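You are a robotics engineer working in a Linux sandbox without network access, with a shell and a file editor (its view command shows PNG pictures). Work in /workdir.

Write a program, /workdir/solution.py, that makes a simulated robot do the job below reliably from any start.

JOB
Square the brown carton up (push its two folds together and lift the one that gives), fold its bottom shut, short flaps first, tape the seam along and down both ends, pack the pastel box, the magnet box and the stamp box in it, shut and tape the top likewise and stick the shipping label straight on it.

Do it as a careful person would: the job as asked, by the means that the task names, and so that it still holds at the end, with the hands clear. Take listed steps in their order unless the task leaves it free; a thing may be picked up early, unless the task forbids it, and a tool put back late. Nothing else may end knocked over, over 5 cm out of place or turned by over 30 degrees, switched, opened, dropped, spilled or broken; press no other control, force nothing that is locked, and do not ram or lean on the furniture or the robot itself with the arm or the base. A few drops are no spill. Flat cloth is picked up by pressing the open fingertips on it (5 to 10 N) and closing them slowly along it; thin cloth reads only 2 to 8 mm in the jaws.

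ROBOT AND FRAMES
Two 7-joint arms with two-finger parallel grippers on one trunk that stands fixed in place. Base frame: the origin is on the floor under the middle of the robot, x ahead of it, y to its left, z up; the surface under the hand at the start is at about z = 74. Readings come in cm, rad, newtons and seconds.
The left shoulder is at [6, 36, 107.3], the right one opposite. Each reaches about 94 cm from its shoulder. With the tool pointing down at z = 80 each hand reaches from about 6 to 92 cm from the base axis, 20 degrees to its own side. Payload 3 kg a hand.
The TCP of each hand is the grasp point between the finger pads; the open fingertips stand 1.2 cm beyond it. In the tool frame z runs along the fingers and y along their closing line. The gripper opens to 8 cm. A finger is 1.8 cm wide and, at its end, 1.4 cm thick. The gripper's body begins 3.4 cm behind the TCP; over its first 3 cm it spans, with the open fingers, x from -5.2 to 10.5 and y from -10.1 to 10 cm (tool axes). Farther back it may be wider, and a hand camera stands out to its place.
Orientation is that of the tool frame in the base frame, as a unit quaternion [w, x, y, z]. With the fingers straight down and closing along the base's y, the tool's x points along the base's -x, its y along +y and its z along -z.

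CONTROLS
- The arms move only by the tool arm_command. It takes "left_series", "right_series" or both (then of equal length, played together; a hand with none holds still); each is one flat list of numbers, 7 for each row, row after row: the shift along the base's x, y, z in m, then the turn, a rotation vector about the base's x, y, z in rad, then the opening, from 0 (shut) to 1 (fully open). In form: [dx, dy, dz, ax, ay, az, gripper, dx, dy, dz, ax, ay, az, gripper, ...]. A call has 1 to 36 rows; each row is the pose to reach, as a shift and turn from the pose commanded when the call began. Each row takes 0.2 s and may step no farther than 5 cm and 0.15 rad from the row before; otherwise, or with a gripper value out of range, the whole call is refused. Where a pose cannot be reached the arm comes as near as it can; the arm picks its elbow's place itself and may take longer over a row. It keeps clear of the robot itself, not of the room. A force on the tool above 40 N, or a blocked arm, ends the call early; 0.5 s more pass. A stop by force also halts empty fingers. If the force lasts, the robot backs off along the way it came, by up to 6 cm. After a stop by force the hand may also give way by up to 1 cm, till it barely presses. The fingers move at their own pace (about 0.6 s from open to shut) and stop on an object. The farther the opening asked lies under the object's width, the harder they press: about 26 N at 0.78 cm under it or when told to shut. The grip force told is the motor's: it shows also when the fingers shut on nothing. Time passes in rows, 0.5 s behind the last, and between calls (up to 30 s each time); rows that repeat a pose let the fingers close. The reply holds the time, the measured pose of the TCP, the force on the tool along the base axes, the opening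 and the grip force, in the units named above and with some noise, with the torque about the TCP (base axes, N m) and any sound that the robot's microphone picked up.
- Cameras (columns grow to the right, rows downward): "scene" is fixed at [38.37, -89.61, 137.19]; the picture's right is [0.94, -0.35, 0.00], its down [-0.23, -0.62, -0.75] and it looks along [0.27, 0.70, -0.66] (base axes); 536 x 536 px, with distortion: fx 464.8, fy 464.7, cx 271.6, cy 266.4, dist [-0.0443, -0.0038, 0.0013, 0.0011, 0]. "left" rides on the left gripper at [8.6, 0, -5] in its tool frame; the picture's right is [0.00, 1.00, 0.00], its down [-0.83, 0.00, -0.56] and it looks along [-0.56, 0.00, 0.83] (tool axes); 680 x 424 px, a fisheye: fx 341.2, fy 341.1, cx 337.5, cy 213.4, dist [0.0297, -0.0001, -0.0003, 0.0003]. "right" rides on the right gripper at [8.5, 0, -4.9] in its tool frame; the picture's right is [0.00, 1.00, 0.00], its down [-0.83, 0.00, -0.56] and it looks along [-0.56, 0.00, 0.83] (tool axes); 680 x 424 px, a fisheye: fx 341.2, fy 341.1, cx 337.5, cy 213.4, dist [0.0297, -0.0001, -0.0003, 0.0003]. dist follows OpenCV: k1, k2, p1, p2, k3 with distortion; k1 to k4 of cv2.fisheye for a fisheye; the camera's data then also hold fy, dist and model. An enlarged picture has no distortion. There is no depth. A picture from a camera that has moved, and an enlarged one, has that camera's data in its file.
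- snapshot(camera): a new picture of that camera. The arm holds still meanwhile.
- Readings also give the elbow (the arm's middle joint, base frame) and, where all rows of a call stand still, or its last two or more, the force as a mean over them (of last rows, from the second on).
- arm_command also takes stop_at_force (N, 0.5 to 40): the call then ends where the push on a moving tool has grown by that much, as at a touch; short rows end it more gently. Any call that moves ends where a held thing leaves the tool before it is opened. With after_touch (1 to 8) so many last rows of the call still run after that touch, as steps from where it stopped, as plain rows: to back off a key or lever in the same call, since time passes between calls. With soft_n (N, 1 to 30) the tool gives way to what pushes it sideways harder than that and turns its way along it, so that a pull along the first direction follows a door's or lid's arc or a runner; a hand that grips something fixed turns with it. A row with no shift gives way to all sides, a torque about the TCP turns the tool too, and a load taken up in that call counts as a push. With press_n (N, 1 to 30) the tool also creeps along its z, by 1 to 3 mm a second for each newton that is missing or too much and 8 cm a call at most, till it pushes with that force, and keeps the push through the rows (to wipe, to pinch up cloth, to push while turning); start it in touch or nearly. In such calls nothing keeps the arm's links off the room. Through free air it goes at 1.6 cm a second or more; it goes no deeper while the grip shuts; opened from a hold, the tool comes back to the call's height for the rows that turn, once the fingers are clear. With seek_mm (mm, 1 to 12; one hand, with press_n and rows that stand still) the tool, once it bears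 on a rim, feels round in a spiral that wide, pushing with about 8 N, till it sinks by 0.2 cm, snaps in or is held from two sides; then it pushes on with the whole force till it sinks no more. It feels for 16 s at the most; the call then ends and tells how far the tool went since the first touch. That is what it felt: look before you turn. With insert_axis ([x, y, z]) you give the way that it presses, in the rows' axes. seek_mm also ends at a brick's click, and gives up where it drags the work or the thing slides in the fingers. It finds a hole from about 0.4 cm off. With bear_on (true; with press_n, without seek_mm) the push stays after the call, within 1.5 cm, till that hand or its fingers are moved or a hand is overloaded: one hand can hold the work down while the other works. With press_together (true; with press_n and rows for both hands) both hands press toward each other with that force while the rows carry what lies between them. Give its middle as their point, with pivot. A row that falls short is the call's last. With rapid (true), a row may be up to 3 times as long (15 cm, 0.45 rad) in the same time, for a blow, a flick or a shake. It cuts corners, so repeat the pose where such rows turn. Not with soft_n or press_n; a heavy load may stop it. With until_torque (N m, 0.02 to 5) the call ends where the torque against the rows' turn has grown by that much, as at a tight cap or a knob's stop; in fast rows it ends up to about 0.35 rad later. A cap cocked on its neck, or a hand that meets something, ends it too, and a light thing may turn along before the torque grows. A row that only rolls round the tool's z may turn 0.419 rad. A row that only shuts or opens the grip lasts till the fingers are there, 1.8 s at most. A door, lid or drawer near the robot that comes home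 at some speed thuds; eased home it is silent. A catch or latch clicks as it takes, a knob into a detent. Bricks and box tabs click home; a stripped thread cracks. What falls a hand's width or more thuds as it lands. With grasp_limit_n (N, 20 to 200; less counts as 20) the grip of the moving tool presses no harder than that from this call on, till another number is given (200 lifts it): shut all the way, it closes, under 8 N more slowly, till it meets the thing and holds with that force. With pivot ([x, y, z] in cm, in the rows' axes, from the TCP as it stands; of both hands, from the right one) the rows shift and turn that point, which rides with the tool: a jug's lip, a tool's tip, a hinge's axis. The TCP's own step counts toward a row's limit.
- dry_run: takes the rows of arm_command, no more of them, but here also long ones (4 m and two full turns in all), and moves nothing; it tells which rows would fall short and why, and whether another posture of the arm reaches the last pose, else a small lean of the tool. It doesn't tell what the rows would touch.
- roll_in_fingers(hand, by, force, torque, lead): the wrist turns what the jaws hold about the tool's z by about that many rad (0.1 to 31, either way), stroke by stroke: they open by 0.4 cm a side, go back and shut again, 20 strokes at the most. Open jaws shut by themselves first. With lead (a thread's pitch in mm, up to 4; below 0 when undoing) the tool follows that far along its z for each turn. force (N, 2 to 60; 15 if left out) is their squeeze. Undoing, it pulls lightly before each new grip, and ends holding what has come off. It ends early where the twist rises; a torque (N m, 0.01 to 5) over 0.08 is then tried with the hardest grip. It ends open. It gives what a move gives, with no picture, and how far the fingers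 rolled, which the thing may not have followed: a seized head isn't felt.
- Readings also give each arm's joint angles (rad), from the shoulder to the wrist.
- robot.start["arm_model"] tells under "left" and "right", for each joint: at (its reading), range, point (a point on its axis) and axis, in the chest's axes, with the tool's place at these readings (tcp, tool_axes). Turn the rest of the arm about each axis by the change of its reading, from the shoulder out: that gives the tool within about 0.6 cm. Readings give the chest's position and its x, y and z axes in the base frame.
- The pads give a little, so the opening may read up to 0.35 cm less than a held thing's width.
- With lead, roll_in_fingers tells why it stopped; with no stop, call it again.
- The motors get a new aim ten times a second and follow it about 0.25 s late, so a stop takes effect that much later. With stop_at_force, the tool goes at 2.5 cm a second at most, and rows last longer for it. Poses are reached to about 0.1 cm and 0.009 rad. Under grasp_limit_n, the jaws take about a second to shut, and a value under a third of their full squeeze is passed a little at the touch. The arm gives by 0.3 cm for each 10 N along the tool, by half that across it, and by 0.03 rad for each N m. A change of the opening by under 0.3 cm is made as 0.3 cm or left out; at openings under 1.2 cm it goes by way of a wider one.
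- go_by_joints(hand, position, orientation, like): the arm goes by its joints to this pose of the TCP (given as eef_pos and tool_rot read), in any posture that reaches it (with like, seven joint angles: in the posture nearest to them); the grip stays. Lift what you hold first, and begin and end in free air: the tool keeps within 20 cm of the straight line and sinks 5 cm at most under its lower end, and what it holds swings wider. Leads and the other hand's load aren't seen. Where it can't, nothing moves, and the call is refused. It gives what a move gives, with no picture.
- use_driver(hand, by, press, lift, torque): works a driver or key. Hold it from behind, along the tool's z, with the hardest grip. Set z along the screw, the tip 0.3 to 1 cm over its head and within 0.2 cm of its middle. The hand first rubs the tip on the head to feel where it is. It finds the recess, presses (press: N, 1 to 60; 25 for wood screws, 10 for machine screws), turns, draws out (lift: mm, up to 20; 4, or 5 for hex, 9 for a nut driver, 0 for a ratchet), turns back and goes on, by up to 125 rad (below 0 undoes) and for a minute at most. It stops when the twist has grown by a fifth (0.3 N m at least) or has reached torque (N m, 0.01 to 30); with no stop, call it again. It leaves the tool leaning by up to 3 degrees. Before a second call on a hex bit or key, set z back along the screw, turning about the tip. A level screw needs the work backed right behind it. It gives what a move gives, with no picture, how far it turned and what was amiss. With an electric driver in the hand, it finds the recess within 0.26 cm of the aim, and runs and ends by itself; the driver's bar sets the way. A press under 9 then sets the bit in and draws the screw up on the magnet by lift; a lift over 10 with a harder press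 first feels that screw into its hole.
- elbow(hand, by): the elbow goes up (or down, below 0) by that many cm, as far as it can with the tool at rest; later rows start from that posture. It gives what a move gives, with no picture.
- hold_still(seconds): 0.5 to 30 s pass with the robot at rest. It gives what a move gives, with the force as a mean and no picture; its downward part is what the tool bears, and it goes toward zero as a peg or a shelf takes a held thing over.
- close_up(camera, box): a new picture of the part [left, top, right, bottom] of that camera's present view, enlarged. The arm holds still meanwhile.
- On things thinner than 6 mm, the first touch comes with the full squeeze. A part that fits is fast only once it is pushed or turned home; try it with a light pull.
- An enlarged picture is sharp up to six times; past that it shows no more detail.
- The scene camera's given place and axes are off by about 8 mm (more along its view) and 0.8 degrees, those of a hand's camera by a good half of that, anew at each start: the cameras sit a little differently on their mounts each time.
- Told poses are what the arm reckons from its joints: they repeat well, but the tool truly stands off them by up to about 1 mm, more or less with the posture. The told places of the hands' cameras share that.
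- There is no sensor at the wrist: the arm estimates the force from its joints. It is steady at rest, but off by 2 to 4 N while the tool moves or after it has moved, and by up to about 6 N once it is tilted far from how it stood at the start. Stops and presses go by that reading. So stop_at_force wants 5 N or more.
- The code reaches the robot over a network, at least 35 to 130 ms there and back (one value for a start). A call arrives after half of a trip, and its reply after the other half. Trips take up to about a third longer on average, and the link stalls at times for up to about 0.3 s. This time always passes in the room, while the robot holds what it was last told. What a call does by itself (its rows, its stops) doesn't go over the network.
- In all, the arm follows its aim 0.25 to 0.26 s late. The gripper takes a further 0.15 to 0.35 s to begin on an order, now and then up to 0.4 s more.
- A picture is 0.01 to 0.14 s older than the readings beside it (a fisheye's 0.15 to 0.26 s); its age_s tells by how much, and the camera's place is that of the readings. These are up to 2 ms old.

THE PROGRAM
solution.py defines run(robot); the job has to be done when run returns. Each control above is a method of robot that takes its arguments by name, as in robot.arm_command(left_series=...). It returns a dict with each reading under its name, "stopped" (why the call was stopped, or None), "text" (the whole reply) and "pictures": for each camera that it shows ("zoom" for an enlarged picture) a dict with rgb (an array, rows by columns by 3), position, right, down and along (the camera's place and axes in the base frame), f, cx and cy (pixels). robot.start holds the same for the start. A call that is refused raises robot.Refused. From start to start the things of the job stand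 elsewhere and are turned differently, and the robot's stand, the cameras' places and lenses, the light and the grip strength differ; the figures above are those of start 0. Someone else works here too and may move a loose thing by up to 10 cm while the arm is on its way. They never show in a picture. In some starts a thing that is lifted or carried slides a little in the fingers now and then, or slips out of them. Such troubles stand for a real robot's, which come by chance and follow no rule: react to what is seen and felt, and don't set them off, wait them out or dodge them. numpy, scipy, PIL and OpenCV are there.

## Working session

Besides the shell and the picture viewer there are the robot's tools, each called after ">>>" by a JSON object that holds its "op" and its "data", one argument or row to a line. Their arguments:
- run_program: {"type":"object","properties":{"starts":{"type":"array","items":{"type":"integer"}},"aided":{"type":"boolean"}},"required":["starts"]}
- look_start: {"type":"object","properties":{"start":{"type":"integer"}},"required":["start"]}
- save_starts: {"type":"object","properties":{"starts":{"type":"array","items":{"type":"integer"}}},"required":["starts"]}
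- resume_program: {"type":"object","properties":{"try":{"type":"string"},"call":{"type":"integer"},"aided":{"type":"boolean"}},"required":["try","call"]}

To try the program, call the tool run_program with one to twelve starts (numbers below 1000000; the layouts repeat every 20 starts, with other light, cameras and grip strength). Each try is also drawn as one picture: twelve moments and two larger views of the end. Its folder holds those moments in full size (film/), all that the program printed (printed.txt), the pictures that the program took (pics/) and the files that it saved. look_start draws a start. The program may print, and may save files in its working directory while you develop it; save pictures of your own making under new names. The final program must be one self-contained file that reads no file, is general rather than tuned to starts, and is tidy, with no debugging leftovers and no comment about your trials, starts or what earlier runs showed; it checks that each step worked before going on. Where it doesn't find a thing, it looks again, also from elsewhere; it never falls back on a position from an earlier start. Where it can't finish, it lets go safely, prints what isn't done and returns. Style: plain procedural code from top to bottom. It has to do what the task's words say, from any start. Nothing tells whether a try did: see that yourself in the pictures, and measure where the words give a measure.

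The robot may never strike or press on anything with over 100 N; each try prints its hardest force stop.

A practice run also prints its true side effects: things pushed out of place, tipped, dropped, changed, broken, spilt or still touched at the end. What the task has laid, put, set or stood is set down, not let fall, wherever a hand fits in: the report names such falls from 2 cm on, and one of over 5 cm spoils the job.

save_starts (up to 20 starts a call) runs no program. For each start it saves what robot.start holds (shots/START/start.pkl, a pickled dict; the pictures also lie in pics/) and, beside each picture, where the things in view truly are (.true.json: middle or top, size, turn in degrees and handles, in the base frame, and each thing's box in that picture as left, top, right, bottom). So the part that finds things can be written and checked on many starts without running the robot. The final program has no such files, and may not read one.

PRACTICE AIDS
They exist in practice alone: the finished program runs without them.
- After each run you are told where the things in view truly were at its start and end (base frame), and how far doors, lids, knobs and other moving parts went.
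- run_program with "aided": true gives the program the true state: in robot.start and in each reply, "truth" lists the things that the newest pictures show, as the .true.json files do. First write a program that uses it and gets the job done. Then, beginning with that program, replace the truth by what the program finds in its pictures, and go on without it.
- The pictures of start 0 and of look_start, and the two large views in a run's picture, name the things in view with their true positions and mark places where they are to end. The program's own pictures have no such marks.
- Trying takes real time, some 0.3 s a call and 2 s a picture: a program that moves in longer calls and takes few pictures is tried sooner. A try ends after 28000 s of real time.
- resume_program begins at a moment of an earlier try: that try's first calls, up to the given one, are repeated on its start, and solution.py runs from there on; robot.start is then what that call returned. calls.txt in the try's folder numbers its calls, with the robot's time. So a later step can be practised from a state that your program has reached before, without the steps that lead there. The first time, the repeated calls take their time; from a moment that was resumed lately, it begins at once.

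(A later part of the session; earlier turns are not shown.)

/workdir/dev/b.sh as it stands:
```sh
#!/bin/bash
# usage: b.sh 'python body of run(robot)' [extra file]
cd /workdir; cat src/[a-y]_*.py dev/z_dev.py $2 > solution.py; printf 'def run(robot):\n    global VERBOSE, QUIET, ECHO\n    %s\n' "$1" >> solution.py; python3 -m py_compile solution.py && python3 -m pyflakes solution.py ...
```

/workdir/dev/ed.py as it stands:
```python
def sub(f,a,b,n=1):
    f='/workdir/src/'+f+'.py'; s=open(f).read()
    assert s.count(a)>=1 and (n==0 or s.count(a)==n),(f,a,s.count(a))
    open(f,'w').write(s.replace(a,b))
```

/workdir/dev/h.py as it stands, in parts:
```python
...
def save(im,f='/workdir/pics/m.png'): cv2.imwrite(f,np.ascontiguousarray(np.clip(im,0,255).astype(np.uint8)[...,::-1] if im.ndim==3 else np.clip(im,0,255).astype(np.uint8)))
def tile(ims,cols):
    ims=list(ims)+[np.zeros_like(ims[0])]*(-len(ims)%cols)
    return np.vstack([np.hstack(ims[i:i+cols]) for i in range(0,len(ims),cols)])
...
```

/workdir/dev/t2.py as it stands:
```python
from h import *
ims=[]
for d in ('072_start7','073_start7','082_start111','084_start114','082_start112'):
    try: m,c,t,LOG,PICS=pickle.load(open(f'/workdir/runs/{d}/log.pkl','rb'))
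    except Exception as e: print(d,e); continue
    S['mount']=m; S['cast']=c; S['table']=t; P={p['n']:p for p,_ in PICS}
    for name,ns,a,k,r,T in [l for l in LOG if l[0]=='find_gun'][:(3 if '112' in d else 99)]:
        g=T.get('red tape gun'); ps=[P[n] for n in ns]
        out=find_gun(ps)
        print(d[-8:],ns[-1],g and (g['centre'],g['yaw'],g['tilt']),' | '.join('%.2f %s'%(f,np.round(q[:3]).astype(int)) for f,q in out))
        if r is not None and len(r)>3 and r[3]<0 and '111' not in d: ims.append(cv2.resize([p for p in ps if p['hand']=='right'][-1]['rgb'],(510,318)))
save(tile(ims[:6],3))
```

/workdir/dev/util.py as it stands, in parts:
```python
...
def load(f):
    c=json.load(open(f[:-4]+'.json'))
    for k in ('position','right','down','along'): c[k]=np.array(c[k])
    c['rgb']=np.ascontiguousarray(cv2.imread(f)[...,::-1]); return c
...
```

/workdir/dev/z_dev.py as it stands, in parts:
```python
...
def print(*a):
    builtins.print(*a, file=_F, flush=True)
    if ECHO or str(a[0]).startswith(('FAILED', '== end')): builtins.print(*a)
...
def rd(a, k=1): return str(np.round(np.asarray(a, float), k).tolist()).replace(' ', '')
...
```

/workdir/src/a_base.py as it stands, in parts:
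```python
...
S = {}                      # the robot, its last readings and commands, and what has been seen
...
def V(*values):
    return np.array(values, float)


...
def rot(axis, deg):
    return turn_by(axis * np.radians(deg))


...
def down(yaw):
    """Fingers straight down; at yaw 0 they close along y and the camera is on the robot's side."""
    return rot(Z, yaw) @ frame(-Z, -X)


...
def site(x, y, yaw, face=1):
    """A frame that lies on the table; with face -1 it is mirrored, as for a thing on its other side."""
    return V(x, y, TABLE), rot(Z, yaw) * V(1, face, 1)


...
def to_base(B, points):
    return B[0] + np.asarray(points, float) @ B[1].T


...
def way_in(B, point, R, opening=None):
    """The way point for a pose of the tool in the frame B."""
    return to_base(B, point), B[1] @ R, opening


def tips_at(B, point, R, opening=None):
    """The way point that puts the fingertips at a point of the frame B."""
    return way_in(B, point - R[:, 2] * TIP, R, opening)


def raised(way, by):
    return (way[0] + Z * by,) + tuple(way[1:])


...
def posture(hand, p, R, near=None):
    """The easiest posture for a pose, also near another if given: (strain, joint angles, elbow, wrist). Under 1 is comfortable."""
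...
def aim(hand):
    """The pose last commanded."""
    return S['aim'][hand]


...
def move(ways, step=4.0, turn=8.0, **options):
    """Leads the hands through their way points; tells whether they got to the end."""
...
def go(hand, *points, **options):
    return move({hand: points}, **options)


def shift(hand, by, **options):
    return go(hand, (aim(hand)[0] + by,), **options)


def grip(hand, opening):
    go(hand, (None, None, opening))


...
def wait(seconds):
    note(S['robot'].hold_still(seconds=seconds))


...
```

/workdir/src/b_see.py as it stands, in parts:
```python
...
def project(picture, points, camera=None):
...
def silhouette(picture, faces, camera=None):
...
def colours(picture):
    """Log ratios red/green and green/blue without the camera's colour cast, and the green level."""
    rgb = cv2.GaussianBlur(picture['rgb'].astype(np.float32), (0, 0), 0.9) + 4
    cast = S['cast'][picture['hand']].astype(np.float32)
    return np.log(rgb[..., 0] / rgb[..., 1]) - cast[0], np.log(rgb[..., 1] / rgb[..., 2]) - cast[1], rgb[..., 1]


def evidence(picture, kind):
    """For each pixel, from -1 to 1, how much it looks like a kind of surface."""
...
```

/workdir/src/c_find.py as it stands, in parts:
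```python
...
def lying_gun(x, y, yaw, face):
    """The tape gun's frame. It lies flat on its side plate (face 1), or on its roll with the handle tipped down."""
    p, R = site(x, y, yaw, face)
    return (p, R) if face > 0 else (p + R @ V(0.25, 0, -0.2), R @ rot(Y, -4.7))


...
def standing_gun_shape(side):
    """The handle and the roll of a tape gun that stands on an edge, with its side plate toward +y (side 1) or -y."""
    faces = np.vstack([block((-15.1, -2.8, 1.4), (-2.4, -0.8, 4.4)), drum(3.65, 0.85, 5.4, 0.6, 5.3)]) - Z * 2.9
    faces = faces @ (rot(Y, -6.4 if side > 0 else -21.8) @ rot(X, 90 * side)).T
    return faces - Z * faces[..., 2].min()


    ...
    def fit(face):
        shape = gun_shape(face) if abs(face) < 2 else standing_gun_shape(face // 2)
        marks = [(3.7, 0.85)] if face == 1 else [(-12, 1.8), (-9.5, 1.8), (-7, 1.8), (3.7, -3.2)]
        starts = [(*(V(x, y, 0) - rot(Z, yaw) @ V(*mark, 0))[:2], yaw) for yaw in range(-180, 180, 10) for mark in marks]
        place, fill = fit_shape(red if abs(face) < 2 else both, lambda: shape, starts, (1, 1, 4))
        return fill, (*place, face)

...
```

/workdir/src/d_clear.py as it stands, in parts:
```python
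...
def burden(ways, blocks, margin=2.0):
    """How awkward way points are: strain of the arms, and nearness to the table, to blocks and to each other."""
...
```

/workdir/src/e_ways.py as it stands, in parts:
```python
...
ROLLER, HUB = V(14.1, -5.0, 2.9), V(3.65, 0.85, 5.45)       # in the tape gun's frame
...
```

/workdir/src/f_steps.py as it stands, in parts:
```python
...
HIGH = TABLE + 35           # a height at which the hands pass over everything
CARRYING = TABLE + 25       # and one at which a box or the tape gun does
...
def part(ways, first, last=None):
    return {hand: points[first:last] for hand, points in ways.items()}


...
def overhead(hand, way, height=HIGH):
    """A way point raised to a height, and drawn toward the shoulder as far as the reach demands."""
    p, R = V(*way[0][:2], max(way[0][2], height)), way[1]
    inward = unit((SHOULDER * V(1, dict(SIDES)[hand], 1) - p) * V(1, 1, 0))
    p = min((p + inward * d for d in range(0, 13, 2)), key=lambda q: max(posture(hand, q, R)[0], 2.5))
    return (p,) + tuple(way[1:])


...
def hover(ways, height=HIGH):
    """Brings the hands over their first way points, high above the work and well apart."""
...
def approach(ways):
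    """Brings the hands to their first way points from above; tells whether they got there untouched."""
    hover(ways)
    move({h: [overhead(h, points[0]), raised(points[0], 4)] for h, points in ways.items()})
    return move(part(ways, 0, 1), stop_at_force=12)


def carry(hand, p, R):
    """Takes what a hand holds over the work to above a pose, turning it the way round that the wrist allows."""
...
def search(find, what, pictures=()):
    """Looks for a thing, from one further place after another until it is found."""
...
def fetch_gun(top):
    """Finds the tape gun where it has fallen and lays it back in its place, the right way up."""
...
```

View /workdir/pics/m.png

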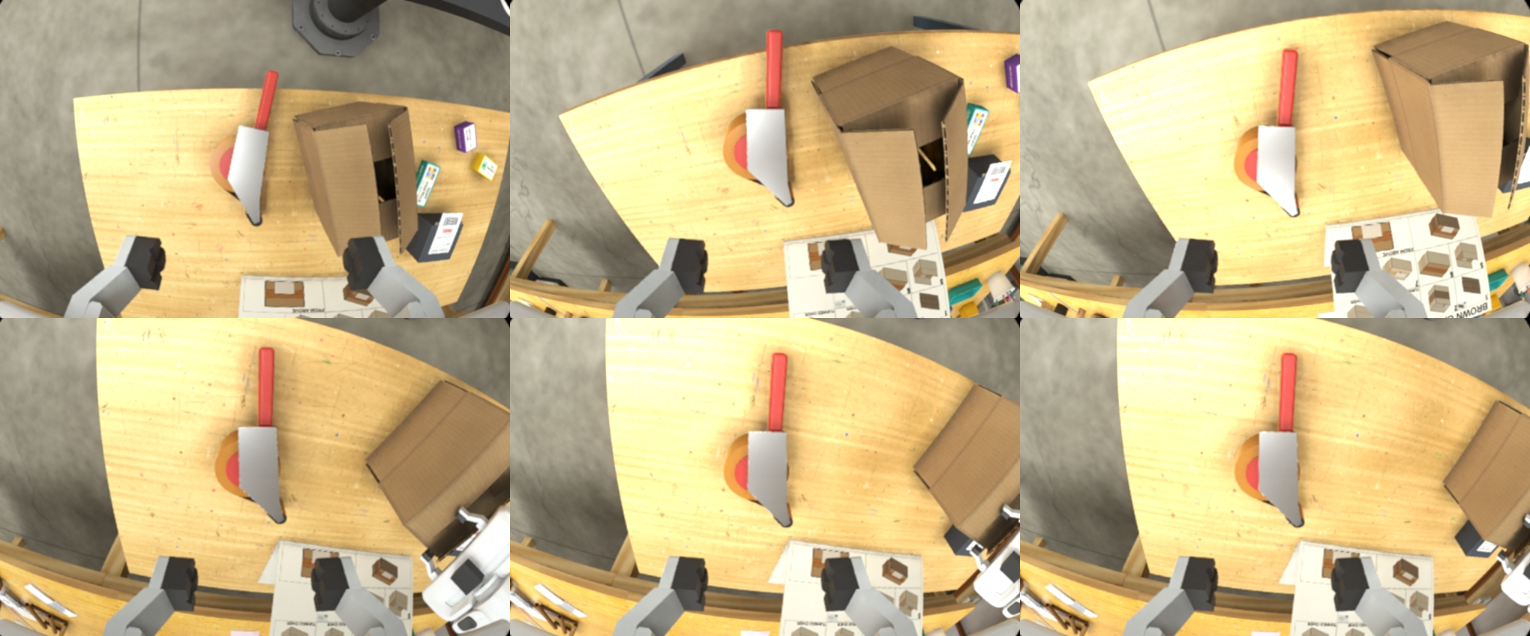

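```bash
cd /workdir/dev; cat > t3.py <<'E'
from h import *
m,c,t,LOG,PICS=pickle.load(open(f'/workdir/runs/082_start111/log.pkl','rb'))
S['mount']=m; S['cast']=c; S['table']=t; P={p['n']:p for p,_ in PICS}; ims=[];ev=[]
for n,q in ((526,(49.3,-57.6,18)),(544,(49.2,-58,17)),(553,(48.9,-57.2,23)),(642,(27.3,-33.9,-39))):
    p=P[n]; e=np.maximum(evidence(p,'red'),evidence(p,'tape')); sil=silhouette(p,to_base(site(*q),standing_gun_shape(1)))
    im=p['rgb'].copy(); cs,_=cv2.findContours(sil,cv2.RETR_LIST,cv2.CHAIN_APPROX_NONE); cv2.drawContours(im,cs,-1,(0,0,255),1)
    u,v=project(p,V(q[0],q[1],78)).astype(int); u=max(u,120);v=max(v,120); sl=np.s_[v-120:v+120,u-120:u+120]
    ims.append(im[sl]); ev.append(np.repeat((e[sl]*127+128)[...,None],3,2).astype(np.uint8))
    rg,gb,l=colours(p); h=project(p,to_base(site(*q),V(3,0,11))).astype(int); print(n,rg[h[1],h[0]],gb[h[1],h[0]],l[h[1],h[0]])
save(tile(ims+ev,4))
E
python3 t3.py
```

```text
526 0.32702944 0.5516435 146.7812
544 0.37519413 0.77185297 134.59727
553 0.2696945 0.36600307 173.1322
642 0.45431063 0.85070443 86.96362
```

View /workdir/pics/m.png

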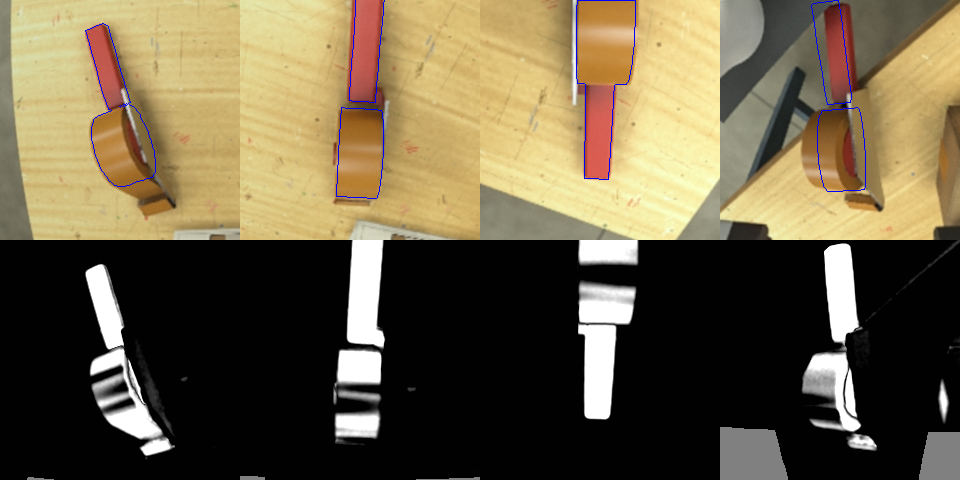

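```bash
cd /workdir/dev; cat > t1.py <<'E'
from ed import sub
sub('c_find', "both = [(p, np.maximum(seen, evidence(p, 'tape'))) for p, seen in red]", "both = [(p, closed(np.maximum(seen, evidence(p, 'tape')), 19)) for p, seen in red]")
sub('c_find', "cv2.morphologyEx(evidence(p, 'label'), cv2.MORPH_CLOSE, np.ones((5, 5), np.uint8))", "closed(evidence(p, 'label'), 5)")
sub('b_see', "def strongest(", '''def closed(seen, size):
    """Evidence with its gaps filled up to a size in pixels."""
    return cv2.morphologyEx(seen, cv2.MORPH_CLOSE, np.ones((size, size), np.uint8))


def strongest(''')
E
python3 t1.py; grep -n MORPH_CLOSE ../src/*.py; sed -i "s/'073_start7',//; s/,'084_start114','082_start112'//" t2.py; python3 t2.py | cut -c1-150 | sed -n '1,5p;11,16p;21,30p'
```

```text
../src/b_see.py:244:    return cv2.morphologyEx(seen, cv2.MORPH_CLOSE, np.ones((size, size), np.uint8))
2_start7 199 ([53.3, -42.9, 76.7], -12.0, 175) -0.26 [ 46 -40 139] | 0.99 [ 53 -43 -12] | -0.36 [ 52 -44 -28] | -0.34 [ 52 -44 -26]
2_start7 202 ([53.3, -42.9, 76.7], -12.0, 175) -0.28 [ 38 -38 -30] | 0.99 [ 53 -43 -12] | -0.02 [  33  -38 -184] | -0.00 [  33  -38 -185]
2_start7 212 ([60.3, -52.2, 76.7], -15.0, 176) -0.25 [ 53 -49 140] | 0.99 [ 60 -52 -15] | -0.40 [  37  -47 -182] | -0.40 [  37  -47 -182]
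2_start7 264 None -0.31 [ 47 -56 -10] | 0.99 [ 63 -55  10] | -0.08 [  42  -59 -160] | -0.03 [  42  -58 -166]
2_start7 342 None -0.34 [ 48 -55  -4] | 0.99 [ 64 -55   8] | -0.15 [  41  -58 -164] | -0.13 [  42  -58 -164]
start111 526 ([49.3, -57.6, 78.6], 18.0, 90) -0.28 [ 43 -63  90] | 0.59 [  31  -62 -161] | 0.73 [ 50 -58  18] | 0.66 [ 51 -57  16]
start111 532 ([49.3, -57.6, 78.6], 18.0, 90) -0.16 [ 40 -60   2] | 0.80 [  31  -61 -168] | 0.73 [ 50 -58  18] | 0.67 [ 50 -58  16]
start111 536 ([49.3, -57.6, 78.6], 18.0, 90) 0.12 [  48  -58 -178] | 1.00 [ 52 -58  20] | 0.98 [ 52 -56  23] | 0.93 [ 52 -55  27]
start111 544 ([49.2, -58.0, 78.6], 17.0, 90) -0.03 [ 39 -61   6] | 1.00 [  31  -63 -156] | 0.97 [ 49 -58  18] | 0.97 [ 49 -58  17]
start111 553 ([48.9, -57.2, 78.6], 23.0, 90) -0.13 [ 40 -60   6] | 0.67 [  31  -63 -160] | 0.70 [ 49 -57  22] | 0.82 [ 54 -55  21]
start111 562 ([49.1, -57.7, 78.6], 22.0, 90) 0.11 [  47  -58 -171] | 1.00 [ 52 -60  18] | 0.97 [ 51 -55  28] | 0.96 [ 52 -55  29]
start111 634 ([27.3, -33.9, 77.5], -39.0, 110) -0.54 [ 26 -33 -77] | 0.96 [ 29 -31 -45] | 0.34 [ 32 -39 146] | 0.34 [ 32 -39 150]
start111 642 ([27.3, -33.9, 77.5], -39.0, 110) 0.15 [ 29 -33 -48] | 0.51 [ 30 -33 -23] | 0.50 [ 30 -36 -44] | 0.61 [ 27 -34 -48]
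start111 646 ([27.3, -33.9, 77.5], -39.0, 110) 0.10 [ 29 -34 -48] | 0.50 [ 30 -33 -23] | 0.57 [ 31 -39 146] | 0.55 [ 32 -39 148]
start111 649 ([27.3, -33.9, 77.5], -39.0, 110) 0.14 [ 29 -33 -47] | 0.52 [ 29 -33 -24] | 0.56 [ 31 -39 144] | 0.53 [ 32 -39 148]
start111 653 ([27.3, -33.9, 77.5], -39.0, 110) 0.15 [ 29 -33 -48] | 0.53 [ 29 -33 -24] | 0.40 [ 32 -39 144] | 0.38 [ 32 -39 146]
```

```bash
cd /workdir/dev; grep -n "find_gun" ../src/f_steps.py; cat > t1.py <<'E'
from ed import sub
sub('c_find', '''def find_gun(pictures):
    """The tape gun's (x, y, yaw, face); its x runs from the handle to the roller. Face 2 or -2 is twice a standing gun's side."""''',
'''def find_gun(pictures, fallen=True):
    """The tape gun's (x, y, yaw, face); its x runs from the handle to the roller.

    One that has fallen may also lie on its other face, or stand; then face is twice the side of its plate.
    """''')
sub('c_find', '''    return [fit(f) for f in (1, -1, 2, -2)]
''', '''    for faces, least in (((1,), 0.6), ((2, -2), 0.45), ((-1,), 0.6))[:3 if fallen else 1]:
        fill, place = max(fit(face) for face in faces)
        if fill > least:
            return V(*place)
    return None
''')
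sub('f_steps', '''def take_gun(top):
    """Takes the tape gun by its handle and lifts it over its resting place; first draws it clear if need be."""''',
'''def tip_gun(place, blocks):
    """Tips a tape gun that stands on its edge onto its side plate."""
    G, side = site(*place[:3]), place[3] / 2
    ways = min(({'right': [tips_at(G, V(HUB[0], y * side, 9), down(yaw), 1) for y in (-7, 3.5)]} for yaw in range(0, 360, 45)),
               key=lambda ways: burden(ways, blocks, 1.2))
    if approach(ways):
        move(part(ways, 1), step=0.6, stop_at_force=15)


def take_gun(top):
    """Takes the tape gun by its handle and lifts it over its resting place; first lays it flat and clear if need be."""''')
sub('f_steps', '''    for attempt in range(6):
        hover({'right': [way_in(site(*S['gun'][:3])''', '''    for attempt in range(8):
        hover({'right': [way_in(site(*S['gun'][:3])''')
sub('f_steps', '''        S['gun'], G = place, lying_gun(*place)
''', '''        S['gun'], G = place, lying_gun(*place)
        if abs(place[3]) > 1:
            tip_gun(place, blocks)
            continue
''')
sub('f_steps', '''        go('right', raised(way, 12), raised(way, 3))
        if go('right', way, stop_at_force=8):''', '''        go('right', raised(way, 12))
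        if go('right', way, step=0.5, stop_at_force=8):''')
sub('f_steps', "carry('right', p, R if place[3] > 0 else down(90))", "carry('right', p, R if place[3] > 0 else down(90), CARRYING if np.linalg.norm(back) < 15 else HIGH)")
sub('f_steps', "def carry(hand, p, R):", "def carry(hand, p, R, height=CARRYING):")
sub('f_steps', "q = posture(hand, *overhead(hand, (p, R), CARRYING))[1]", "q = posture(hand, *overhead(hand, (p, R), height))[1]")
sub('f_steps', "*[overhead(hand, way, CARRYING) for way in path]", "*[overhead(hand, way, height) for way in path]")
sub('f_steps', "go(hand, overhead(hand, (p, R), CARRYING), step=3)", "go(hand, overhead(hand, (p, R), height), step=3)")
sub('f_steps', '''            return
        try:
            take_gun(top)
            if S['gun'][3] < 0:''', '''            return
        hover({'left': [(V(40, 50, HIGH), down(0), 8)]})
        try:
            take_gun(top)
            if S['gun'][3] < 0:''')
E
python3 t1.py; sed -n '/^def survey/,/^def look_at_lying/p' ../src/f_steps.py
```

```text
164:    S['gun'] = S['gun rest'] = search(find_gun, 'the tape gun', pictures)
285:        place = find_gun([snap('right')])
421:        S['gun'] = search(find_gun, 'the tape gun')
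def survey():
    rise(*HANDS)
    pictures = [p for view in ((0, 20, 50, 118), (50, 10, 50, 110), (-90, 10, 50, 108)) for p in look_around(*view)]
    learn_cast(pictures)
    calibrate(pictures)
    S['table'] = find_table(pictures)
    S['card'] = search(find_card, 'the instruction card', pictures)
    S['gun'] = S['gun rest'] = search(find_gun, 'the tape gun', pictures)
    S['label'] = search(find_label, 'the label', pictures)
    S['boxes'] = {name: search(lambda seen: find_box(seen, name), 'the ' + name, pictures) for name in BOXES}
    S['carton'] = search(find_flat, 'the flat carton', pictures)


def look_at_lying():
```

```bash
cd /workdir/dev; cat > t1.py <<'E'
from ed import sub
sub('f_steps', "search(find_gun, 'the tape gun', pictures)", "search(lambda seen: find_gun(seen, False), 'the tape gun', pictures)")
E
python3 t1.py; cat > x.py <<'E'
def x1():
    for k, a in enumerate((88, -88) if int(S['gun'][0] * 10) % 2 else (-88, 88)):
        take_gun(2)
        G = site(*S['gun rest']); G = (G[0] + V(-2, 6, 0), G[1])
        def way(h): 
            R = G[1] @ rot(X, a) @ rot(Y, -16) @ down(0)
            return (to_base(G, V(-4.6, 0, h)), R, 0)
        go('right', way(25), step=3, turn=6); go('right', way(10.6), step=2, stop_at_force=10)
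        grip('right', 8); wait(1); shift('right', -6 * aim('right')[1][:, 2]); shift('right', Z * 12)
        print('dropped', a)
        fetch_gun(2)
        print('fetched', rd(S['gun']))
E
./b.sh 'ECHO=False; dev_run(robot,[survey,x1])' dev/x.py
```

```text
(no output)
```

>>> {"op": "run_program", "data": {
  "starts": [111,117,118],
  "aided": true
}}

```text
start 111: the program ran to its end; ended at 80 s after 43 calls; force stops 0; side effects: none; picture: runs/087_start111/film.png
truly, at the start (base frame, cm): brown carton middle [44.5, -14.1, 74.2], turned -85.0 degrees; pastel box middle [34.7, 15.0, 75.3], turned -73.0 degrees; brown carton inside top [40.0, -14.5, 81.8], turned -85.0 degrees; magnet box middle [44.2, 8.7, 75.6], turned -115.0 degrees; stamp box middle [67.4, 9.9, 75.8], turned 20.0 degrees; shipping label middle [54.9, 23.4, 81.5], turned -70.0 degrees; label feeder middle [57.3, 24.3, 77.7], turned -70.0 degrees; brown carton back wall middle [45.7, -29.0, 75.1], turned to 178.0 degrees (shut 90.0, open 0.0); brown carton back top flap middle [54.6, -28.3, 75.1], turned to 0.0 degrees (shut 90.0, open 0.0); brown carton right wall middle [46.0, -32.6, 74.4], turned to 2.0 degrees (shut 90.0, open 0.0); brown carton right top flap middle [54.5, -31.8, 74.4], turned to -0.0 degrees (shut 90.0, open 0.0); brown carton back bottom flap middle [36.9, -29.8, 75.1], turned to 0.0 degrees (shut 90.0, open 0.0); brown carton front top flap middle [53.3, -13.4, 74.2], turned to 0.0 degrees (shut 90.0, open 0.0); brown carton right bottom flap middle [37.6, -33.2, 74.4], turned to -0.0 degrees (shut 90.0, open 0.0); brown carton left wall middle [44.2, -10.6, 74.8], turned to 2.0 degrees (shut 90.0, open 0.0); brown carton left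 top flap middle [52.7, -9.9, 74.8], turned to 0.0 degrees (shut 90.0, open 0.0)
truly, at the end (base frame, cm): brown carton middle [44.2, -13.6, 74.6], turned -86.0 degrees; pastel box middle [34.7, 15.0, 75.3], turned -73.0 degrees; brown carton inside top [39.8, -14.2, 82.2], turned -86.0 degrees; magnet box middle [44.2, 8.7, 75.6], turned -115.0 degrees; stamp box middle [67.4, 9.9, 75.8], turned 20.0 degrees; shipping label middle [54.9, 23.4, 81.5], turned -70.0 degrees; red tape gun middle [40.1, -27.9, 77.9], turned -112.0 degrees; brown carton right wall middle [45.5, -32.1, 74.2], turned to 2.0 degrees (shut 90.0, open 0.0); brown carton right bottom flap middle [37.1, -32.7, 74.2], turned to 0.1 degrees (shut 90.0, open 0.0); brown carton back wall middle [45.3, -28.6, 75.0], turned to 178.0 degrees (shut 90.0, open 0.0); brown carton back bottom flap middle [36.4, -29.2, 74.9], turned to 0.3 degrees (shut 90.0, open 0.0); brown carton right top flap middle [54.0, -31.5, 74.2], turned to 0.1 degrees (shut 90.0, open 0.0); brown carton back top flap middle [54.1, -28.0, 75.0], turned to -0.0 degrees (shut 90.0, open 0.0); label feeder middle [57.3, 24.3, 77.7], turned -70.0 degrees
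truly, parts that move: brown carton back wall turns from 90 (shut) to 0 (open) degrees: 178 at the start, 178 to 178 on the way, 178 at the end; brown carton back top flap turns from 90 (shut) to 0 (open) degrees: 0 at the start, 0 to 0 on the way, -0 at the end; brown carton right wall turns from 90 (shut) to 0 (open) degrees: 2 at the start, 2 to 2 on the way, 2 at the end; brown carton right top flap turns from 90 (shut) to 0 (open) degrees: -0 at the start, -0 to 0.1 on the way, 0.1 at the end; brown carton back bottom flap turns from 90 (shut) to 0 (open) degrees: 0 at the start, 0 to 0.3 on the way, 0.3 at the end; brown carton front top flap turns from 90 (shut) to 0 (open) degrees: 0 at the start, 0 to 0 on the way, 0 at the end; brown carton right bottom flap turns from 90 (shut) to 0 (open) degrees: -0 at the start, -0 to 0.2 on the way, 0.1 at the end; brown carton left wall turns from 90 (shut) to 0 (open) degrees: 2 at the start, 2 to 2 on the way, 2 at the end
FAILED at call 43 x1>fetch_gun>search>look_around>hover>fly>need <run_path>.Failed: the right arm met something on its way

start 117: the program ran to its end; ended at 101 s after 68 calls; force stops 0; side effects: parcel gun on the floor; picture: runs/087_start117/film.png
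truly, at the start (base frame, cm): brown carton middle [61.3, -25.1, 74.2], turned -91.0 degrees; pastel box middle [60.7, 10.1, 75.3], turned -90.0 degrees; brown carton inside top [56.8, -25.0, 81.8], turned -91.0 degrees; magnet box middle [57.4, -4.8, 75.6], turned 146.0 degrees; stamp box middle [67.8, -2.8, 75.8], turned -30.0 degrees; shipping label middle [69.3, 10.1, 81.5], turned -79.0 degrees; brown carton back wall middle [61.1, -40.0, 75.1], turned to 178.0 degrees (shut 90.0, open 0.0); brown carton back bottom flap middle [52.2, -40.0, 75.1], turned to 0.0 degrees (shut 90.0, open 0.0); brown carton right wall middle [61.1, -43.6, 74.4], turned to 2.0 degrees (shut 90.0, open 0.0); brown carton right bottom flap middle [52.6, -43.5, 74.4], turned to -0.0 degrees (shut 90.0, open 0.0); brown carton back top flap middle [70.0, -40.1, 75.1], turned to 0.0 degrees (shut 90.0, open 0.0); brown carton right top flap middle [69.6, -43.6, 74.4], turned to -0.0 degrees (shut 90.0, open 0.0); label feeder middle [71.8, 10.6, 77.7], turned -79.0 degrees; brown carton front bottom flap middle [52.4, -25.0, 74.2], turned to 0.0 degrees (shut 90.0, open 0.0); brown carton left wall middle [61.3, -21.5, 74.8], turned to 2.0 degrees (shut 90.0, open 0.0); brown carton left bottom flap middle [52.8, -21.5, 74.8], turned to 0.0 degrees (shut 90.0, open 0.0)
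truly, at the end (base frame, cm): brown carton middle [59.9, -24.1, 74.2], turned -88.0 degrees; pastel box middle [60.7, 10.1, 75.3], turned -90.0 degrees; brown carton inside top [55.5, -24.3, 81.8], turned -88.0 degrees; magnet box middle [57.4, -4.8, 75.6], turned 146.0 degrees; stamp box middle [67.8, -2.8, 75.8], turned -30.0 degrees; shipping label middle [69.3, 10.1, 81.5], turned -79.0 degrees; brown carton back bottom flap middle [51.5, -39.4, 75.1], turned to 0.4 degrees (shut 90.0, open 0.0); brown carton right bottom flap middle [52.0, -42.9, 74.4], turned to -0.0 degrees (shut 90.0, open 0.0); brown carton back wall middle [60.4, -39.1, 75.1], turned to 178.0 degrees (shut 90.0, open 0.0); brown carton right wall middle [60.5, -42.6, 74.4], turned to 2.0 degrees (shut 90.0, open 0.0); label feeder middle [71.8, 10.6, 77.7], turned -79.0 degrees; brown carton back top flap middle [69.2, -38.9, 75.1], turned to 0.0 degrees (shut 90.0, open 0.0); brown carton right top flap middle [69.0, -42.4, 74.5], turned to 0.3 degrees (shut 90.0, open 0.0); brown carton front bottom flap middle [51.1, -24.4, 74.2], turned to 0.3 degrees (shut 90.0, open 0.0); brown carton left bottom flap middle [51.3, -20.9, 74.8], turned to 0.1 degrees (shut 90.0, open 0.0)
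truly, parts that move: brown carton back wall turns from 90 (shut) to 0 (open) degrees: 178 at the start, 178 to 178 on the way, 178 at the end; brown carton back bottom flap turns from 90 (shut) to 0 (open) degrees: 0 at the start, 0 to 0.4 on the way, 0.4 at the end; brown carton right wall turns from 90 (shut) to 0 (open) degrees: 2 at the start, 2 to 2 on the way, 2 at the end; brown carton right bottom flap turns from 90 (shut) to 0 (open) degrees: -0 at the start, -0 to 0.2 on the way, -0 at the end; brown carton back top flap turns from 90 (shut) to 0 (open) degrees: 0 at the start, 0 to 0 on the way, 0 at the end; brown carton right top flap turns from 90 (shut) to 0 (open) degrees: -0 at the start, -0 to 0.3 on the way, 0.3 at the end; brown carton front bottom flap turns from 90 (shut) to 0 (open) degrees: 0 at the start, 0 to 0.3 on the way, 0.3 at the end; brown carton left wall turns from 90 (shut) to 0 (open) degrees: 2 at the start, 2 to 2 on the way, 2 at the end
FAILED at call 68 x1>fetch_gun>search>need <run_path>.Failed: the tape gun was not found

start 118: the program ran to its end; ended at 81 s after 43 calls; force stops 0; side effects: parcel gun on the floor; picture: runs/087_start118/film.png
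truly, at the start (base frame, cm): brown carton middle [51.7, -7.2, 74.2], turned -95.0 degrees; pastel box middle [47.6, 14.7, 75.3], turned -78.0 degrees; brown carton inside top [47.2, -6.8, 81.8], turned -95.0 degrees; magnet box middle [58.7, 22.7, 75.6], turned 5.0 degrees; stamp box middle [68.0, 6.3, 75.8], turned 104.0 degrees; shipping label middle [72.7, 21.8, 81.5], turned -55.0 degrees; brown carton back wall middle [50.4, -22.1, 75.1], turned to 178.0 degrees (shut 90.0, open 0.0); brown carton back bottom flap middle [41.6, -21.4, 75.1], turned to 0.0 degrees (shut 90.0, open 0.0); brown carton right wall middle [50.2, -25.6, 74.4], turned to 2.0 degrees (shut 90.0, open 0.0); brown carton right bottom flap middle [41.7, -24.9, 74.4], turned to -0.0 degrees (shut 90.0, open 0.0); brown carton back top flap middle [59.3, -22.9, 75.1], turned to 0.0 degrees (shut 90.0, open 0.0); brown carton right top flap middle [58.6, -26.3, 74.4], turned to -0.0 degrees (shut 90.0, open 0.0); brown carton front bottom flap middle [42.8, -6.5, 74.2], turned to 0.0 degrees (shut 90.0, open 0.0); brown carton left wall middle [51.9, -3.7, 74.8], turned to 2.0 degrees (shut 90.0, open 0.0); brown carton left bottom flap middle [43.5, -3.0, 74.8], turned to 0.0 degrees (shut 90.0, open 0.0); brown carton front top flap middle [60.5, -7.9, 74.2], turned to 0.0 degrees (shut 90.0, open 0.0)
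truly, at the end (base frame, cm): brown carton middle [51.8, -7.1, 74.6], turned -96.0 degrees; pastel box middle [47.6, 14.7, 75.3], turned -78.0 degrees; brown carton inside top [47.4, -6.9, 82.2], turned -96.0 degrees; magnet box middle [58.7, 22.7, 75.6], turned 5.0 degrees; stamp box middle [68.0, 6.3, 75.8], turned 104.0 degrees; shipping label middle [72.7, 21.8, 81.5], turned -55.0 degrees; brown carton right wall middle [49.9, -25.5, 74.2], turned to 2.0 degrees (shut 90.0, open 0.0); red tape gun middle [35.5, -17.7, 77.9], turned -34.0 degrees; brown carton right bottom flap middle [41.4, -24.6, 74.2], turned to 0.1 degrees (shut 90.0, open 0.0); brown carton back wall middle [50.3, -22.0, 75.0], turned to 178.0 degrees (shut 90.0, open 0.0); brown carton right top flap middle [58.3, -26.4, 74.2], turned to -0.3 degrees (shut 90.0, open 0.0); brown carton back bottom flap middle [41.4, -21.1, 74.9], turned to 0.3 degrees (shut 90.0, open 0.0); brown carton back top flap middle [59.1, -23.0, 74.9], turned to 0.8 degrees (shut 90.0, open 0.0); brown carton left wall middle [52.2, -3.6, 75.3], turned to 2.0 degrees (shut 90.0, open 0.0); brown carton left bottom flap middle [43.8, -2.7, 75.3], turned to -0.1 degrees (shut 90.0, open 0.0)
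truly, parts that move: brown carton back wall turns from 90 (shut) to 0 (open) degrees: 178 at the start, 178 to 178 on the way, 178 at the end; brown carton back bottom flap turns from 90 (shut) to 0 (open) degrees: 0 at the start, 0 to 0.3 on the way, 0.3 at the end; brown carton right wall turns from 90 (shut) to 0 (open) degrees: 2 at the start, 2 to 2 on the way, 2 at the end; brown carton right bottom flap turns from 90 (shut) to 0 (open) degrees: -0 at the start, -0 to 0.2 on the way, 0.1 at the end; brown carton back top flap turns from 90 (shut) to 0 (open) degrees: 0 at the start, 0 to 0.8 on the way, 0.8 at the end; brown carton right top flap turns from 90 (shut) to 0 (open) degrees: -0 at the start, -0.3 to -0 on the way, -0.3 at the end; brown carton front bottom flap turns from 90 (shut) to 0 (open) degrees: 0 at the start, 0 to 0 on the way, 0 at the end; brown carton left wall turns from 90 (shut) to 0 (open) degrees: 2 at the start, 2 to 2 on the way, 2 at the end
FAILED at call 43 x1>fetch_gun>search>look_around>hover>fly>need <run_path>.Failed: the right arm met something on its way
```

```bash
cd /workdir; for d in runs/087*; do echo $d; sed -n '/== 1/,$p' $d/log.txt | grep -v SLID | cut -c1-170 | head -50; done
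```

```text
runs/087_start111
== 1 x1 at call 23 t=27
  #27 find_gun: red ta [47.9,-50.7,9.8,1.0] err [0.0,-0.1,-0.2] z76.9 tilt0
   #37 MOVED red tape g [46.4,-44.5,82.7]>[45.8,-50.3,82.8] yaw 12>14 tilt 91
   #38 MOVED red tape g [45.8,-50.3,82.8]>[48.5,-49.4,89.3] yaw 14>17 tilt 90
dropped 88
   #39 MOVED red tape g [48.5,-49.4,89.3]>[50.2,-50.5,89.3] yaw 17>8 tilt 96
   #40 MOVED red tape g [50.2,-50.5,89.3]>[50.2,-50.4,101.6] yaw 8>8 tilt 96
   #43 MOVED red tape g [50.2,-50.4,101.6]>[40.0,-28.0,77.9] yaw 8>-109 tilt 176
   #43 go_by_ R[43.8,-45.4,110.5]F[2,2,0]w5.0 stopped (right hand): the held thing left the tool; the commanded pose is now the measured one
FAILED at call 43 x1>fetch_gun>search>look_around>hover>fly>need <run_path>.Failed: the right arm met something on its way 
Traceback (most recent call last):
  File "solution.py", line 1917, in dev_run
    step()
    ~~~~^^
  File "solution.py", line 1967, in x1
    fetch_gun(2)
    ~~~~~~~~~^^^
  File "solution.py", line 1563, in fetch_gun
    S['gun'] = search(find_gun, 'the tape gun')
               ~~~~~~^^^^^^^^^^^^^^^^^^^^^^^^^^
  File "solution.py", line 1218, in search
    pictures = list(pictures[-2:]) + look_around(*view)
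                                     ~~~~~~~~~~~^^^^^^^
  File "solution.py", line 1209, in look_around
    hover(pair(lambda s: [(V(x, s * 24 - 18, z), rot(Z, s * yaw) @ rot(Y, tilt) @ down(0), 8)]), z)
    ~~~~~^^^^^^^^^^^^^^^^^^^^^^^^^^^^^^^^^^^^^^^^^^^^^^^^^^^^^^^^^^^^^^^^^^^^^^^^^^^^^^^^^^^^^^^^^^
  File "solution.py", line 1174, in hover
    if all([fly(hand, goal[hand], first[hand], last_try) for hand in order]):
            ~~~^^^^^^^^^^^^^^^^^^^^^^^^^^^^^^^^^^^^^^^^^
  File "solution.py", line 267, in fly
    need(settle_aim(hand, p, R, reply), 'the %s arm met something on its way' % hand)
    ~~~~^^^^^^^^^^^^^^^^^^^^^^^^^^^^^^^^^^^^^^^^^^^^^^^^^^^^^^^^^^^^^^^^^^^^^^^^^^^^^
  File "solution.py", line 29, in need
    raise Failed(trouble)
<run_path>.Failed: the right arm met something on its way

runs/087_start117
== 1 x1 at call 23 t=24
  #27 find_gun: red ta [68.0,-65.4,10.0,1.0] err [0.1,0.2,0.0] z76.9 tilt0
   #37 MOVED red tape g [64.3,-59.8,80.9]>[61.4,-56.4,80.3] yaw 8>-12 tilt 90
   #38 MOVED red tape g [61.4,-56.4,80.3]>[61.4,-56.3,92.0] yaw -12>-12 tilt 85
dropped -88
   #39 MOVED red tape g [61.4,-56.3,92.0]>[61.6,-56.5,93.9] yaw -12>-13 tilt 84
   #40 MOVED red tape g [61.6,-56.5,93.9]>[61.6,-56.5,105.9] yaw -13>-13 tilt 84
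   #43 go_by_ R[50.0,-42.0,118.0]F[0,1,2]w5.0 heard: thud, thud, thud, thud
  #48 find_gun: red tape gun NOT FOUND
  #54 find_gun: red tape gun NOT FOUND
  #62 find_gun: red tape gun NOT FOUND
  #68 find_gun: red tape gun NOT FOUND 4s
FAILED at call 68 x1>fetch_gun>search>need <run_path>.Failed: the tape gun was not found 
Traceback (most recent call last):
  File "solution.py", line 1917, in dev_run
    step()
    ~~~~^^
  File "solution.py", line 1967, in x1
    fetch_gun(2)
    ~~~~~~~~~^^^
  File "solution.py", line 1563, in fetch_gun
    S['gun'] = search(find_gun, 'the tape gun')
               ~~~~~~^^^^^^^^^^^^^^^^^^^^^^^^^^
  File "solution.py", line 1220, in search
    need(found is not None, what + ' was not found')
    ~~~~^^^^^^^^^^^^^^^^^^^^^^^^^^^^^^^^^^^^^^^^^^^^
  File "solution.py", line 29, in need
    raise Failed(trouble)
<run_path>.Failed: the tape gun was not found

runs/087_start118
== 1 x1 at call 23 t=29
  #27 find_gun: red ta [57.8,-45.6,10.0,1.0] err [-0.1,-0.0,0.0] z76.9 tilt0
   #37 MOVED red tape g [56.5,-39.6,82.7]>[56.0,-45.3,82.9] yaw 12>15 tilt 92
   #38 MOVED red tape g [56.0,-45.3,82.9]>[58.3,-46.2,89.3] yaw 15>11 tilt 99
dropped 88
   #39 MOVED red tape g [58.3,-46.2,89.3]>[59.2,-46.3,90.0] yaw 11>9 tilt 96
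   #40 MOVED red tape g [59.2,-46.3,90.0]>[59.1,-46.3,102.3] yaw 9>9 tilt 96
   #43 MOVED red tape g [59.1,-46.3,102.3]>[37.0,-19.0,77.9] yaw 9>-36 tilt 177
   #43 go_by_ R[47.8,-41.0,111.0]F[0,1,1]w5.0 heard: thud | stopped (right hand): the held thing left the tool; the commanded pose is now the measured one
FAILED at call 43 x1>fetch_gun>search>look_around>hover>fly>need <run_path>.Failed: the right arm met something on its way 
Traceback (most recent call last):
  File "solution.py", line 1917, in dev_run
    step()
    ~~~~^^
  File "solution.py", line 1967, in x1
    fetch_gun(2)
    ~~~~~~~~~^^^
  File "solution.py", line 1563, in fetch_gun
    S['gun'] = search(find_gun, 'the tape gun')
               ~~~~~~^^^^^^^^^^^^^^^^^^^^^^^^^^
  File "solution.py", line 1218, in search
    pictures = list(pictures[-2:]) + look_around(*view)
                                     ~~~~~~~~~~~^^^^^^^
  File "solution.py", line 1209, in look_around
    hover(pair(lambda s: [(V(x, s * 24 - 18, z), rot(Z, s * yaw) @ rot(Y, tilt) @ down(0), 8)]), z)
    ~~~~~^^^^^^^^^^^^^^^^^^^^^^^^^^^^^^^^^^^^^^^^^^^^^^^^^^^^^^^^^^^^^^^^^^^^^^^^^^^^^^^^^^^^^^^^^^
  File "solution.py", line 1174, in hover
    if all([fly(hand, goal[hand], first[hand], last_try) for hand in order]):
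            ~~~^^^^^^^^^^^^^^^^^^^^^^^^^^^^^^^^^^^^^^^^^
  File "solution.py", line 267, in fly
    need(settle_aim(hand, p, R, reply), 'the %s arm met something on its way' % hand)
    ~~~~^^^^^^^^^^^^^^^^^^^^^^^^^^^^^^^^^^^^^^^^^^^^^^^^^^^^^^^^^^^^^^^^^^^^^^^^^^^^^
  File "solution.py", line 29, in need
    raise Failed(trouble)
<run_path>.Failed: the right arm met something on its way
```

```bash
cd /workdir/dev; ./b.sh 'ECHO=False; dev_run(robot,STEPS)'
```

```text
(no output)
```

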